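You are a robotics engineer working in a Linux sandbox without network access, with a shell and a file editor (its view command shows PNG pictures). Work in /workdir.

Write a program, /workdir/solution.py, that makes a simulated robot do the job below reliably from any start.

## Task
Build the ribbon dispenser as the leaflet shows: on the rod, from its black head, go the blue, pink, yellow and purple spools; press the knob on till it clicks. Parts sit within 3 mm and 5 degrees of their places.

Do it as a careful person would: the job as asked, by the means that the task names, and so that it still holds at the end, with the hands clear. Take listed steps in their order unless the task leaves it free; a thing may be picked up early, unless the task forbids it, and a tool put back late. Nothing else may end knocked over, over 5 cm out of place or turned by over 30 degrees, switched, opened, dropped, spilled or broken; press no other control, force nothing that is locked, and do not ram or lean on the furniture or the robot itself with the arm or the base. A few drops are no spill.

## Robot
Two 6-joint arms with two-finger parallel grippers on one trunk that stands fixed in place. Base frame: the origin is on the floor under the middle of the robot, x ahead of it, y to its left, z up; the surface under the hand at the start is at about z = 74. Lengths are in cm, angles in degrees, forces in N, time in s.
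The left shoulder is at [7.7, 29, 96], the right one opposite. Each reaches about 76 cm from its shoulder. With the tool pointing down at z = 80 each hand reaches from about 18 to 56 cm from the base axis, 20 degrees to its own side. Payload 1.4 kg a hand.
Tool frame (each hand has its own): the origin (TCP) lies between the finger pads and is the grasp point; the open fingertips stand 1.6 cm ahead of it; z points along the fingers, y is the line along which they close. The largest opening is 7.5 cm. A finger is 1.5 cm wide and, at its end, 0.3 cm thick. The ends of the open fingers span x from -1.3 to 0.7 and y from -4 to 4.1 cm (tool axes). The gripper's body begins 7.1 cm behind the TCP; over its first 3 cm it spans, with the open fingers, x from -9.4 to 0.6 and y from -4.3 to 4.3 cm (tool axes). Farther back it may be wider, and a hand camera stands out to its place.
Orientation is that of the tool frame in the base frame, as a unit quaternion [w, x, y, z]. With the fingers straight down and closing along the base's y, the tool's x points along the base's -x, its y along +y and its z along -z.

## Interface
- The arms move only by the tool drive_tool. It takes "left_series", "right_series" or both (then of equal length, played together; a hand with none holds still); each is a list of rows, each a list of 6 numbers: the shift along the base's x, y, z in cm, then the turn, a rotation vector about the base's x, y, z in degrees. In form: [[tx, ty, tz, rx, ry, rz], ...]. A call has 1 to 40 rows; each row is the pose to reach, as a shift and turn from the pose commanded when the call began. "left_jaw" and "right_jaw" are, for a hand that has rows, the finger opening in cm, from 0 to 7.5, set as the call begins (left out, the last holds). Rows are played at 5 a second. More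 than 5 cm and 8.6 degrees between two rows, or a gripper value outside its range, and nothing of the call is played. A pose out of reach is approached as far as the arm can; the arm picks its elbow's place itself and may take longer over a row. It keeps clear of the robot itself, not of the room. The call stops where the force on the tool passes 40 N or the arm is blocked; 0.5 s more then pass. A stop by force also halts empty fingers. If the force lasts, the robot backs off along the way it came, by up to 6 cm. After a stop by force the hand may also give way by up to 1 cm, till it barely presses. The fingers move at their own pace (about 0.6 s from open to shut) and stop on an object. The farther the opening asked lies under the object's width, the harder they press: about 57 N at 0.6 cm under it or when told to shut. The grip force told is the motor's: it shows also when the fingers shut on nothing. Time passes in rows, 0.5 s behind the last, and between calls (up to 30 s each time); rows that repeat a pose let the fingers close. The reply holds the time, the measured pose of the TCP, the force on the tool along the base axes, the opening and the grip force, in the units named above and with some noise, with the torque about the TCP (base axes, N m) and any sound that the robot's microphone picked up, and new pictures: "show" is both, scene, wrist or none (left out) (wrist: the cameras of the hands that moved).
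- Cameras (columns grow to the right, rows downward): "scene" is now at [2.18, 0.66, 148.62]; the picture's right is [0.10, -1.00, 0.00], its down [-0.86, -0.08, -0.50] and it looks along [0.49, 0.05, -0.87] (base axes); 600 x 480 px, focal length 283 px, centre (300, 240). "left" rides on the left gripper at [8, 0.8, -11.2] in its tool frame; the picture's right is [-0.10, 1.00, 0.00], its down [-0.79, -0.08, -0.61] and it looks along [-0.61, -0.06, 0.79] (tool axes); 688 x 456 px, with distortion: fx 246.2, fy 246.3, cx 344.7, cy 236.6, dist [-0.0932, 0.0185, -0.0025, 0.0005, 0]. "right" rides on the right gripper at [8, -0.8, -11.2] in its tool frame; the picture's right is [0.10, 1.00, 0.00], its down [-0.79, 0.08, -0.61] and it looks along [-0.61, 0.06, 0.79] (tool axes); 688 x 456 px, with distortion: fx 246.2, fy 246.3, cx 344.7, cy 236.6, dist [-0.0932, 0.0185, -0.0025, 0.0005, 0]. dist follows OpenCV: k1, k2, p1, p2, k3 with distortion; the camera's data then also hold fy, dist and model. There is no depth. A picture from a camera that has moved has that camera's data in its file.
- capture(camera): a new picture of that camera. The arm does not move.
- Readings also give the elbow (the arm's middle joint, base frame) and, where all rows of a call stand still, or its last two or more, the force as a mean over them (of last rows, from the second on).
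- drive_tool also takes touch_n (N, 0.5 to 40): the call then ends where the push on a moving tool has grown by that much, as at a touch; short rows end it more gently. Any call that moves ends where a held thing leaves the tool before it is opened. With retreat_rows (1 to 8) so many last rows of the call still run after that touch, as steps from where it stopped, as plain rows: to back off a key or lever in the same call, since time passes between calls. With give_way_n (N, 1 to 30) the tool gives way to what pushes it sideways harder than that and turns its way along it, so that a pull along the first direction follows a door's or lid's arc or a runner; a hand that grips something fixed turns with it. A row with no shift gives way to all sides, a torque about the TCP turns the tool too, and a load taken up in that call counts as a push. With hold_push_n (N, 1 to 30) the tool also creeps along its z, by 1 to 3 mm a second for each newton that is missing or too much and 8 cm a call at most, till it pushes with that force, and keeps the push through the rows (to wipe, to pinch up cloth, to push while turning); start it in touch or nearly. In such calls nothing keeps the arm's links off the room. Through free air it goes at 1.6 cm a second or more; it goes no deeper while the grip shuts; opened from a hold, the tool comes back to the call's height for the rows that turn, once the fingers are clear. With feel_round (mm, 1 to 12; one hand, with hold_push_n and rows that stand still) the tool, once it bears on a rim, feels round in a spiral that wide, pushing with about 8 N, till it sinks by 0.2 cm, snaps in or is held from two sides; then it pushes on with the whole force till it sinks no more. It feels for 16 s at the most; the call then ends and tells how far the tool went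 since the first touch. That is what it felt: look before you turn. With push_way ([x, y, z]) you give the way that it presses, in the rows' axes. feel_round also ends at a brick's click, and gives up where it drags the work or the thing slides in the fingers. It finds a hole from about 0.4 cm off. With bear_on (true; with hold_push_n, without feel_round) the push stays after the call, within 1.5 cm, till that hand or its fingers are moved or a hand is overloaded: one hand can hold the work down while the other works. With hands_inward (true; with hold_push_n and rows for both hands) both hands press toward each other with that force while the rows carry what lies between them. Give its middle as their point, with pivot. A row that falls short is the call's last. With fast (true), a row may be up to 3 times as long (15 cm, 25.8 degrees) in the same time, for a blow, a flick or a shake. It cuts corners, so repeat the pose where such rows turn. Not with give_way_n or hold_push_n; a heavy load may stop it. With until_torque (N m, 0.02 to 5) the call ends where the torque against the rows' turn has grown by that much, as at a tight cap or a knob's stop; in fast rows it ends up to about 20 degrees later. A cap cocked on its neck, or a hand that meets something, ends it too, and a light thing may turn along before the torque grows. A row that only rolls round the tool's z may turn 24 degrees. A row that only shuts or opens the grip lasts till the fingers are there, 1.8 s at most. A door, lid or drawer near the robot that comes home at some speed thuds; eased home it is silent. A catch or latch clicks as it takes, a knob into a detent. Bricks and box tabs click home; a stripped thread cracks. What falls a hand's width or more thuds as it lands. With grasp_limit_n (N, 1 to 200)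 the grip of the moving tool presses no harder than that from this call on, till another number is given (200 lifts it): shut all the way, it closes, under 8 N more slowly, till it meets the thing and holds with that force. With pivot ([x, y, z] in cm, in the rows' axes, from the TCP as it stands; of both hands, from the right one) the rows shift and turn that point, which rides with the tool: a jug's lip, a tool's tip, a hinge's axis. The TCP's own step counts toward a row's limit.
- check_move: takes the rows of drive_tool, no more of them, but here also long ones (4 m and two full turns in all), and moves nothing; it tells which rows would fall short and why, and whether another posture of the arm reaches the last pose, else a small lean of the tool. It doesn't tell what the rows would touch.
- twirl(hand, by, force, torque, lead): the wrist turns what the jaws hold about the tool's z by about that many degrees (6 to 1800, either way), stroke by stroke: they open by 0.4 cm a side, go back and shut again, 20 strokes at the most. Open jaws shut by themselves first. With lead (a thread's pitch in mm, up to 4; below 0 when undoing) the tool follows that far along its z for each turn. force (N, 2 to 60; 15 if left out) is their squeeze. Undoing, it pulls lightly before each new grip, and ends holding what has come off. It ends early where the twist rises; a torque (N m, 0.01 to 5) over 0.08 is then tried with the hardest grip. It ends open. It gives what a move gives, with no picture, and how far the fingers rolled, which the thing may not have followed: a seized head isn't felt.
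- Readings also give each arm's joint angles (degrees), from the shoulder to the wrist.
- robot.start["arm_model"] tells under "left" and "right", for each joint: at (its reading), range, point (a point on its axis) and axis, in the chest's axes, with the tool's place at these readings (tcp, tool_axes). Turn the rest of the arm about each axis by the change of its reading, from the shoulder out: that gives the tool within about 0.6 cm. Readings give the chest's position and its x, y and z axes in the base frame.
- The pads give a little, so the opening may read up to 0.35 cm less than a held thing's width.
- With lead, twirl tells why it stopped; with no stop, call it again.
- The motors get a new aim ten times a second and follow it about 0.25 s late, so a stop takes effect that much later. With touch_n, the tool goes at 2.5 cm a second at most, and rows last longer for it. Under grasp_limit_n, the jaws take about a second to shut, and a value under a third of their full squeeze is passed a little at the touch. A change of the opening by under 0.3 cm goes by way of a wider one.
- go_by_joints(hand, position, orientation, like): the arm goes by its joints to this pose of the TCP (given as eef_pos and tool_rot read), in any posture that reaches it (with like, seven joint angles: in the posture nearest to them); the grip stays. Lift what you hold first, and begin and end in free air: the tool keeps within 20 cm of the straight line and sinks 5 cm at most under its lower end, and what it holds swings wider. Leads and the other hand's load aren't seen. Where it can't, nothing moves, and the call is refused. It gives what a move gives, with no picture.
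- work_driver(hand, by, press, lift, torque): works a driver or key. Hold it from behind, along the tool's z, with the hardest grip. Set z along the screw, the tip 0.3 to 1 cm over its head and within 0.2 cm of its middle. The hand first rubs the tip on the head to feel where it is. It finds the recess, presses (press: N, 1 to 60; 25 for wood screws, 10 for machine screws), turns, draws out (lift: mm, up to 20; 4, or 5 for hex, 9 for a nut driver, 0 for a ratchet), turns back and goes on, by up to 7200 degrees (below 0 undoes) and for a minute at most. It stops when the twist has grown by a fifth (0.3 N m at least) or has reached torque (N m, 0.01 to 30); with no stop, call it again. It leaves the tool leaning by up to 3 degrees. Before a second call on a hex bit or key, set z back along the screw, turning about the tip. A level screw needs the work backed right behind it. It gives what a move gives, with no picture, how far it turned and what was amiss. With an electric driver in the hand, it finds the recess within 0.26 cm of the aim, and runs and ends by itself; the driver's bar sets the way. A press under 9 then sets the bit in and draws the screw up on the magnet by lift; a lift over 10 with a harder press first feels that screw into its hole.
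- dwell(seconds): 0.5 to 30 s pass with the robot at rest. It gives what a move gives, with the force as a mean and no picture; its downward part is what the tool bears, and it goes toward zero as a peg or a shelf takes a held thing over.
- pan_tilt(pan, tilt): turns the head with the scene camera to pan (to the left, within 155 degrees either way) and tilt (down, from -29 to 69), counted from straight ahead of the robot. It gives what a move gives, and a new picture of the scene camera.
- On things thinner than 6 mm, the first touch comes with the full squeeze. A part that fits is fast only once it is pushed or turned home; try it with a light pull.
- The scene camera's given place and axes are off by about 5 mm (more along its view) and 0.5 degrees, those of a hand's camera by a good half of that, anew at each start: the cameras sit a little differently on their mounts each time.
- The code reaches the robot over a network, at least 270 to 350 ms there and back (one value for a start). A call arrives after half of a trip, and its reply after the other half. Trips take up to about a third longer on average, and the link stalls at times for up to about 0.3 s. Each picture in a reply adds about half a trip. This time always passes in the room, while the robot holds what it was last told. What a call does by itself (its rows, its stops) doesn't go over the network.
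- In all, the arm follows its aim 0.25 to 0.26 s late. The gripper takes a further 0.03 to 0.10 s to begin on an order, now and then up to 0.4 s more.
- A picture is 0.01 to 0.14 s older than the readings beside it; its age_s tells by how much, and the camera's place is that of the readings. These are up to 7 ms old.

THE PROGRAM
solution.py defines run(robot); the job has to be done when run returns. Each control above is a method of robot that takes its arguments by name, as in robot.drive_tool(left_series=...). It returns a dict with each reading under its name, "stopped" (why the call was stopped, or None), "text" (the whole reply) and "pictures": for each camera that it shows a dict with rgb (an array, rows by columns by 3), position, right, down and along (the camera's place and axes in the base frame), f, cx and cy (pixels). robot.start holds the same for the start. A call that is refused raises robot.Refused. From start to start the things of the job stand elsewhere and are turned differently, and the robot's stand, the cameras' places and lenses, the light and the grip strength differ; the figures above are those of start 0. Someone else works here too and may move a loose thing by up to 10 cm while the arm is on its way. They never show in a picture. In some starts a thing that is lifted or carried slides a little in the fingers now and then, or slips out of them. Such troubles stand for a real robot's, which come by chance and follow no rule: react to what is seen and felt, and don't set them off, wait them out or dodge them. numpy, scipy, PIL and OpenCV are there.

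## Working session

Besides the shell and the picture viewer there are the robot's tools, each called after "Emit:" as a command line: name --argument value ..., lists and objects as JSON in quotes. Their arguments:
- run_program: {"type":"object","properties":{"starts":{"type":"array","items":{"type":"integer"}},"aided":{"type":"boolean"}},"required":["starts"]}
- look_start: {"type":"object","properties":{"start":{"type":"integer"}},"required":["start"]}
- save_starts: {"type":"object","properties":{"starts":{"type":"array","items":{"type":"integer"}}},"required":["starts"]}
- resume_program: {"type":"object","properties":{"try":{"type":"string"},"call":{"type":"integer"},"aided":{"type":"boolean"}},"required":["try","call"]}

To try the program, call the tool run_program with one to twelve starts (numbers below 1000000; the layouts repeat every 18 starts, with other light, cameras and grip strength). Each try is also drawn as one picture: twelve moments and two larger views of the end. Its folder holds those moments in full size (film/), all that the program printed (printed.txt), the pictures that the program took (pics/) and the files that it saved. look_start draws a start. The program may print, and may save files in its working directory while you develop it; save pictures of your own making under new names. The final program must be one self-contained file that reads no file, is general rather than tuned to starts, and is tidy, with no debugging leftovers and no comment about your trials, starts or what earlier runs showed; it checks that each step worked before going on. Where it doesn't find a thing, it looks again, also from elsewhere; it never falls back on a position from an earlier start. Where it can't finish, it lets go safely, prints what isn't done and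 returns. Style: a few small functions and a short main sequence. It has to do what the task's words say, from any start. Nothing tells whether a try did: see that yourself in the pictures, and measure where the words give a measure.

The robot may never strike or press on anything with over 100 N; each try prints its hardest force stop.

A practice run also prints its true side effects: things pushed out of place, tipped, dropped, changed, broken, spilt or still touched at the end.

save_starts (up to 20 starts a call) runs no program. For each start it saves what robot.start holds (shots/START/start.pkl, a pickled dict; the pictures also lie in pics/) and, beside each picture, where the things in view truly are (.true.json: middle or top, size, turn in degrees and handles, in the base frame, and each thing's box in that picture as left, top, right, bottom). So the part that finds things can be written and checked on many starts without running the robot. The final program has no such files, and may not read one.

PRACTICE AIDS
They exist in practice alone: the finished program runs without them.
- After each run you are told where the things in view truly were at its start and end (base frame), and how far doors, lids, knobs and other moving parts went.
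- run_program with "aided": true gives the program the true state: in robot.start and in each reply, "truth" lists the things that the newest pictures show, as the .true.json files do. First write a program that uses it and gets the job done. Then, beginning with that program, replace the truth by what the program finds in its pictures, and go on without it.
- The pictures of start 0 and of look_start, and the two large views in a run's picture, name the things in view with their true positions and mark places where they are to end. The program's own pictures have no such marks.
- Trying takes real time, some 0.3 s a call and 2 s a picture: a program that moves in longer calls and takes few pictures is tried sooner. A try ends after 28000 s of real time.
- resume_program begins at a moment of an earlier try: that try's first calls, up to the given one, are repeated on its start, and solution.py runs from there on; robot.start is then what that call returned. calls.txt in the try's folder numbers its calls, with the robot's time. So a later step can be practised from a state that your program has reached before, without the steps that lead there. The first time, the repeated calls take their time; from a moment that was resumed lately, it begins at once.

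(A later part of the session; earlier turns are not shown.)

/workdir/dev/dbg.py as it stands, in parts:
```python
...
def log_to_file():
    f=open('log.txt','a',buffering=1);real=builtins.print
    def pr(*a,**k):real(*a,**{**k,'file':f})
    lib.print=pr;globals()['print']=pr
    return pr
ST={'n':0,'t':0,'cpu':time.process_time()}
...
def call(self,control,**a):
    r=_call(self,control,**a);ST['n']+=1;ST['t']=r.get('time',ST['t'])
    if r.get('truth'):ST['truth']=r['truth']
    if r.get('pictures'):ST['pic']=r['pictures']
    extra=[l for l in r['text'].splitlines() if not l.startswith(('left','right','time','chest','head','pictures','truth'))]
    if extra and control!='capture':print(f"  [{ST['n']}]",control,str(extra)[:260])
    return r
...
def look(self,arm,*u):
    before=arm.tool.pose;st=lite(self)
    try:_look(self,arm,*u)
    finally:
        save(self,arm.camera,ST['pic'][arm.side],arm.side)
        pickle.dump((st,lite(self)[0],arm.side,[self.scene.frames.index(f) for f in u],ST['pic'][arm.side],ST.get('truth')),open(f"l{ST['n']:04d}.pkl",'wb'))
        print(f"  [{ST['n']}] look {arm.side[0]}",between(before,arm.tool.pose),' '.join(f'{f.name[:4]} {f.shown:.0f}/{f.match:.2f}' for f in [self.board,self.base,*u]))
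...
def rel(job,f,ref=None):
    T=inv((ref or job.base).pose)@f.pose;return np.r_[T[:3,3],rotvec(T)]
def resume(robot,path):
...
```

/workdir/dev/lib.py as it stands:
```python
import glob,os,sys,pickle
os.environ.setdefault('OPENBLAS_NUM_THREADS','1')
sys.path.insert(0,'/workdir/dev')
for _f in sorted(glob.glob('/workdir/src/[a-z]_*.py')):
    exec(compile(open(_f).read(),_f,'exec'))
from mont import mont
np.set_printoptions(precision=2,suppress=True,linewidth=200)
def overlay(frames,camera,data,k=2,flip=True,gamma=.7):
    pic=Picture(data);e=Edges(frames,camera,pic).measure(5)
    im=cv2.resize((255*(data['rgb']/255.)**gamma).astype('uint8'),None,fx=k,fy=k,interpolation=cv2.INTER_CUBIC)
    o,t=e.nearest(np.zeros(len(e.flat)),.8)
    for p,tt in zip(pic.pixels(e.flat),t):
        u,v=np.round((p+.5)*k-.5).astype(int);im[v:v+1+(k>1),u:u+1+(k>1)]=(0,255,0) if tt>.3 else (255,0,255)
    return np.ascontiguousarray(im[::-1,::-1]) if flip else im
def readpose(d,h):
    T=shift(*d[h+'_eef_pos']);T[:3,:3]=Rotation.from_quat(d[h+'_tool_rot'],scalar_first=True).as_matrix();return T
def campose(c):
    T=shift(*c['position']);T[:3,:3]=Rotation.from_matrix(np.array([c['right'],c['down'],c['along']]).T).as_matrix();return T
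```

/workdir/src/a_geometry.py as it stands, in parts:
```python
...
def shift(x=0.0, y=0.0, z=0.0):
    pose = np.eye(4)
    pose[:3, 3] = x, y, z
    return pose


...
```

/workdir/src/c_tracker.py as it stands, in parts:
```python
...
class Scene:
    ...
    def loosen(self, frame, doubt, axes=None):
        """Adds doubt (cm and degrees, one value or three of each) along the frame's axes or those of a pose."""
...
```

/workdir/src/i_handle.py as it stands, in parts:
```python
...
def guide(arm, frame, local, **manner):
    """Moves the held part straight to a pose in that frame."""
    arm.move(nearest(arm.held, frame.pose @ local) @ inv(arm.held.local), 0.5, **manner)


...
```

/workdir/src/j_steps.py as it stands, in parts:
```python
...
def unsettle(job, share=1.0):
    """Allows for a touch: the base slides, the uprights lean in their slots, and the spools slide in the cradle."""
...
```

Emit:
resume_program --try "018_start0" --call 269 --aided true

```text
start 0: the program ran to its end; ended at 873 s after 33 calls; force stops 0; side effects: rd rod is still touched; rd knob is still touched; picture: runs/020_start0/film.png
truly, at the start (base frame, cm): dispenser upright middle [45.0, 16.5, 80.0], turned -90.0 degrees; dispenser upright middle [45.0, 22.5, 80.0], turned -90.0 degrees; blue ribbon spool middle [46.0, -25.0, 75.9], turned -90.0 degrees; pink ribbon spool middle [37.5, -16.0, 75.9], turned -90.0 degrees; yellow ribbon spool middle [46.0, -16.0, 75.9], turned -90.0 degrees; purple ribbon spool middle [37.5, -25.0, 75.9], turned -90.0 degrees; steel spool rod middle [35.7, 23.1, 76.6], turned 0.0 degrees; dispenser handle middle [35.5, 2.0, 75.2], turned -90.0 degrees; red rod knob middle [35.5, -10.0, 75.5], turned -90.0 degrees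; ribbon project board middle [41.5, 0.0, 75.5], turned -90.0 degrees; dispenser base middle [45.0, 0.0, 76.1], turned -90.0 degrees; dispenser leaflet middle [65.4, -4.3, 87.3], turned -89.0 degrees; red napkin middle [36.4, -49.5, 75.7], its own corners [[42.9, -39.8, 74.5], [38.7, -46.4, 74.0], [28.7, -59.0, 74.1], [40.9, -48.3, 77.8]], 28% lying open; folded cream t-shirt middle [57.3, -49.3, 77.1], turned -89.0 degrees; folded cream t-shirt middle [56.6, -48.8, 75.0], turned -91.0 degrees
truly, at the end (base frame, cm): dispenser upright middle [45.0, -6.1, 80.6], turned -90.0 degrees; dispenser upright middle [45.1, 6.1, 80.6], turned -90.0 degrees; blue ribbon spool middle [45.0, 4.2, 79.7], turned 0.0 degrees; pink ribbon spool middle [45.0, 1.6, 79.7], turned 0.0 degrees; yellow ribbon spool middle [45.0, -1.0, 79.7], turned 180.0 degrees; purple ribbon spool middle [45.0, -4.2, 79.7], turned 0.0 degrees; steel spool rod middle [45.1, 0.2, 79.7], turned 0.0 degrees; dispenser handle middle [35.5, 2.0, 75.2], turned -90.0 degrees; red rod knob middle [45.0, -9.2, 79.8], turned 180.0 degrees; ribbon project board middle [41.5, 0.0, 75.5], turned -90.0 degrees; dispenser base middle [45.0, 0.0, 76.1], turned -90.0 degrees; dispenser leaflet middle [65.4, -4.3, 87.3], turned -89.0 degrees; red napkin middle [36.4, -49.5, 75.7], its own corners [[42.9, -39.8, 74.5], [38.7, -46.4, 74.0], [28.7, -59.0, 74.1], [40.9, -48.3, 77.8]], 28% lying open; folded cream t-shirt middle [56.6, -48.8, 75.0], turned -91.0 degrees; folded cream t-shirt middle [57.3, -49.3, 77.1], turned -89.0 degrees
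```

```bash
cd /workdir && dev/lg 020_start0 | cut -c1-110 | grep -v drive; ls runs/020_start0/o0* | tail -8 | tr '\n' ' '; python dev/zoom.py 020_start0 80 $(ls runs/020_start0/o*left.jpg | tail -3 | head -1 | sed -E 's/.*o0*([0-9]+)_.*/\1/'):k:0,0,-1 $(ls runs/020_start0/o*right.jpg | tail -1 | sed -E 's/.*o0*([0-9]+)_.*/\1/'):k:0,0,-1 $(ls runs/020_start0/o*left.jpg | tail -1 | sed -E 's/.*o0*([0-9]+)_.*/\1/'):r:0,0,0
```

```text
 [270] l grip 2 t787 lag [-.01 -.05 -.01 .24 -.09 -.06] w3.56 [0 0 0]
pick knob 
 [274] look r [-.03 -.08 -.18 -.15 -.2 .08] boar 312/.59 base 216/.54 knob 48/.59
spot camera base
 False -.06 [3.37 -.04 -.01 .09 -.01 -.71]
 FOLLOW base 92 .30 .30 [0 0 0 0 0 0]
 [276] look r [-.11 .04 -.05 -.07 .36 .2] boar 213/.57 base 92/.30 knob 43/.70
 [277] r grip 2 t814 lag [.04 0 .02 -.09 .01 -.14] w2.27 [0 0 0]
 [280] look r [.13 .08 .1 -.48 .08 -.12] boar 137/.56 base 45/.69 knob 31/.63
watch left 
 [283] look l [-.22 -.19 .13 .39 -.27 -.79] boar 97/.76 base 160/.62 knob 42/.44
 [285] look r [-.03 -.01 -.02 .13 .12 -.05] boar 138/.54 base 44/.73 knob 33/.51
 [286] look l [0 0 -.01 .03 .02 -.01] boar 90/.69 base 162/.62 righ 0/.00 knob 42/.45
 miss knob [.05 .06 .15 -.4 .01 -.16]
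 [288] look r [.05 -.08 .01 .03 -.07 -.12] boar 138/.58 base 44/.70 knob 33/.55
 [289] look l [0 0 -.02 .07 -.04 -.05] boar 94/.67 base 161/.63 righ 0/.00 knob 42/.46
 miss knob [-.08 .05 -.04 -.19 0 .1]
 [291] look r [-.03 -.04 -.04 -.04 .01 0] boar 138/.56 base 45/.68 knob 33/.52
 [292] look l [-.01 .01 .01 .04 .06 -.04] boar 91/.70 base 162/.62 righ 0/.00 knob 42/.45
 miss knob [.2 .05 .11 -.12 0 .03]
 [294] look r [.01 .01 .01 0 -.04 .04] boar 138/.56 base 44/.66 knob 33/.52
 [295] look l [-.01 0 0 -.04 -.04 .08] boar 94/.69 base 163/.63 righ 0/.00 knob 41/.46
 miss knob [.02 -.01 -.02 -.04 0 .04]
 [297] look l [.15 0 -.14 -.11 0 .01] boar 149/.67 base 2/.00 rod 0/.00
 [299] look l [.08 .16 0 -.23 -.27 .27] boar 124/.62 base 2/.02 rod 0/.00
 [301] l grip 2 t873 lag [.07 0 .08 -.03 -.02 .11] w2.27 [-1 0 0]
 [302] look r [.01 .03 .02 -.03 .04 .09] boar 138/.56 base 44/.69 base 44/.69 rod 25/.42
runs/020_start0/o0289_left.jpg runs/020_start0/o0291_right.jpg runs/020_start0/o0292_left.jpg runs/020_start0/o0294_right.jpg runs/020_start0/o0295_left.jpg runs/020_start0/o0297_left.jpg runs/020_start0/o0299_left.jpg runs/020_start0/o0302_right.jpg 
```

View /workdir/v.png

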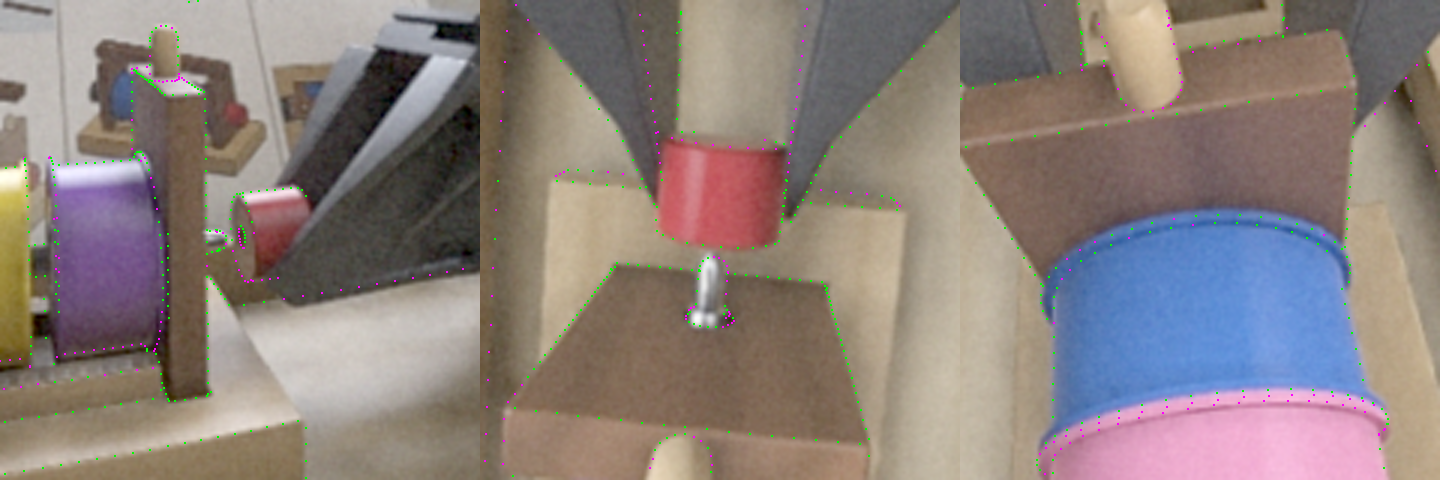

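```bash
cd /workdir && tail -1 runs/020_start0/calls.txt; cat > solution.py <<'E'
import sys; sys.path.insert(0,'/workdir/dev')
from dbg import *
def tr(n):return np.array([t['centre'] for t in ST['truth'] if n in t['name']][0])
def run(robot):
    print=log_to_file()
    job=resume(robot,'/workdir/runs/020_start0/k0.pkl');arm=job.right
    def see():
        unsettle(job);job.scene.loosen(job.left.tool,(.2,.5));job.look(arm,job.base,job.knob)
        print('SEE',rel(job,job.knob,job.rod)[:3],[(t['name'][-6:],t['centre']) for t in ST['truth'] if any(k in t['name'] for k in ('rod','base'))])
    for dz in (.0,-.3,-.6):
        guide(arm,job.rod,shift(z=ROD_END+.9+dz),exact=True,free=False);see()
    for f in (6,12,20,28):
        r=job.call('drive_tool',left_series=[[0]*6]*8,right_series=[[0]*6]*8,hands_inward=True,hold_push_n=f)
        print(f,r['text'] if f==6 else (r['time'],job.left.force,job.right.force,job.left.reading.place,job.right.reading.place));see()
        if job.sounds:print(job.sounds,[k for k in r]);break
E
```

```text
302 873.2 s capture
```

Emit:
resume_program --try "020_start0" --call 302 --aided true

```text
start 0: the program ran to its end; ended at 887 s after 8 calls; force stops 0; side effects: rd rod is still touched; rd knob is still touched; picture: runs/021_start0/film.png
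truly, at the start (base frame, cm): dispenser upright middle [45.0, 16.5, 80.0], turned -90.0 degrees; dispenser upright middle [45.0, 22.5, 80.0], turned -90.0 degrees; blue ribbon spool middle [46.0, -25.0, 75.9], turned -90.0 degrees; pink ribbon spool middle [37.5, -16.0, 75.9], turned -90.0 degrees; yellow ribbon spool middle [46.0, -16.0, 75.9], turned -90.0 degrees; purple ribbon spool middle [37.5, -25.0, 75.9], turned -90.0 degrees; steel spool rod middle [35.7, 23.1, 76.6], turned 0.0 degrees; dispenser handle middle [35.5, 2.0, 75.2], turned -90.0 degrees; red rod knob middle [35.5, -10.0, 75.5], turned -90.0 degrees; ribbon project board middle [41.5, 0.0, 75.5], turned -90.0 degrees; dispenser base middle [45.0, 0.0, 76.1], turned -90.0 degrees; dispenser leaflet middle [65.4, -4.3, 87.3], turned -89.0 degrees; red napkin middle [36.4, -49.5, 75.7], its own corners [[42.9, -39.8, 74.5], [38.7, -46.4, 74.0], [28.7, -59.0, 74.1], [40.9, -48.3, 77.8]], 28% lying open; folded cream t-shirt middle [57.3, -49.3, 77.1], turned -89.0 degrees; folded cream t-shirt middle [56.6, -48.8, 75.0], turned -91.0 degrees
truly, at the end (base frame, cm): dispenser upright middle [45.0, -6.0, 80.6], turned -90.0 degrees; dispenser upright middle [45.1, 6.1, 80.6], turned -90.0 degrees; blue ribbon spool middle [45.0, 4.2, 79.7], turned 0.0 degrees; pink ribbon spool middle [45.0, 1.6, 79.7], turned 0.0 degrees; yellow ribbon spool middle [45.0, -1.0, 79.7], turned 180.0 degrees; purple ribbon spool middle [45.0, -4.2, 79.7], turned -1.0 degrees; steel spool rod middle [45.0, 0.4, 79.7], turned 0.0 degrees; dispenser handle middle [35.5, 2.0, 75.2], turned -90.0 degrees; red rod knob middle [45.0, -7.5, 79.7], turned 179.0 degrees; ribbon project board middle [41.5, 0.0, 75.5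], turned -90.0 degrees; dispenser base middle [45.0, 0.0, 76.1], turned -90.0 degrees; dispenser leaflet middle [65.4, -4.3, 87.3], turned -89.0 degrees; red napkin middle [36.4, -49.5, 75.7], its own corners [[42.9, -39.8, 74.5], [38.7, -46.4, 74.0], [28.7, -59.0, 74.1], [40.9, -48.3, 77.8]], 28% lying open; folded cream t-shirt middle [56.6, -48.8, 75.0], turned -91.0 degrees; folded cream t-shirt middle [57.3, -49.3, 77.1], turned -89.0 degrees
```

```bash
cd /workdir && dev/lg 021_start0 | cut -c1-260
```

```text
 [303] r drive 11 t876 lag [-.06 -.05 .01 -.23 -.02 -.24] w2.27 [-1 -1 0]
 [304] look r [-.05 .07 -.04 .08 .08 .06] boar 136/.56 base 34/.64 base 34/.64 knob 29/.53
SEE [-.04 .05 15.33] [('ol rod', [45.1, .3, 79.7]), ('d knob', [44.9, -8.7, 79.8]), ('r base', [45.0, .0, 76.1])]
 [305] r drive 10 t880 lag [.02 -.07 -.1 -.06 -.03 -.2] w2.27 [0 0 0]
 [306] look r [0 .02 .03 -.09 -.03 -.05] boar 135/.54 base 24/.72 base 24/.72 knob 27/.44
SEE [.03 -.07 15.34] [('ol rod', [45.1, .3, 79.7]), ('d knob', [45.0, -8.5, 79.7]), ('r base', [45.0, .0, 76.1])]
 [307] r drive 10 t884 lag [-.05 .02 0 -.05 -.06 -.04] w2.27 [2 -1 -1]
 [308] look r [.06 -.09 -.08 .02 .06 -.07] boar 137/.54 base 18/.85 base 18/.85 knob 26/.48
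SEE [.02 -.08 14.9] [('ol rod', [45.0, .3, 79.7]), ('d knob', [45.0, -8.1, 79.7]), ('r base', [45.0, .0, 76.1])]
 [309] drive_tool ['heard: snap']
6 time: 886.8
left_eef_pos: [44.84, 7.65, 80.24]
left_tool_rot: [-.056, -.692, .717, .06]
left_ft_force: [-1.2, 5.0, 1.2]
left_mean force: [-1.53, 4.46, .95]
left_torque: [-.22, .01, -.04]
left_width: 2.27
left_gripper_force: 56.7
left_joint angles: [23.5, 51.9, .0, 71.1, 65.8, 86.7, 111.2]
left_elbow: [26.9, 20.9, 112.3]
right_eef_pos: [44.75, -7.61, 79.38]
right_tool_rot: [-.247, .651, .675, .242]
right_ft_force: [-.9, -6.5, 1.4]
right_mean force: [.28, -4.52, .88]
right_torque: [.11, .0, .08]
right_width: 2.27
right_gripper_force: 56.9
right_joint angles: [11.9, 46.2, .0, 102.5, 22.7, 50.3, 103.0]
right_elbow: [26.6, -25.7, 114.29]
left joints allow a turn about the tool's z of: [230.0, .0]
right joints allow a turn about the tool's z of: [10.0, -230.0]
chest position: [-.02, -.0, 96.0]
chest axes: [[1.0, .0, .0], [.0, 1.0, .0], [.0, .0, 1.0]]
head pan, tilt: [.0, 58.0]
heard: snap
 [310] look r [.07 -.15 .04 -.07 -.02 -.2] boar 134/.54 base 8/.91 base 8/.91 knob 25/.49
SEE [.26 .37 14.05] [('ol rod', [45.0, .4, 79.7]), ('d knob', [45.0, -7.5, 79.7]), ('r base', [45.0, .0, 76.1])]
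['heard: snap'] ['stopped', 'text', 'time', 'left_eef_pos', 'left_tool_rot', 'left_ft_force', 'left_mean force', 'left_torque', 'left_width', 'left_gripper_force', 'left_joint angles', 'left_elbow', 'right_eef_pos', 'right_tool_rot', 'right_ft_force', 'right_m
```

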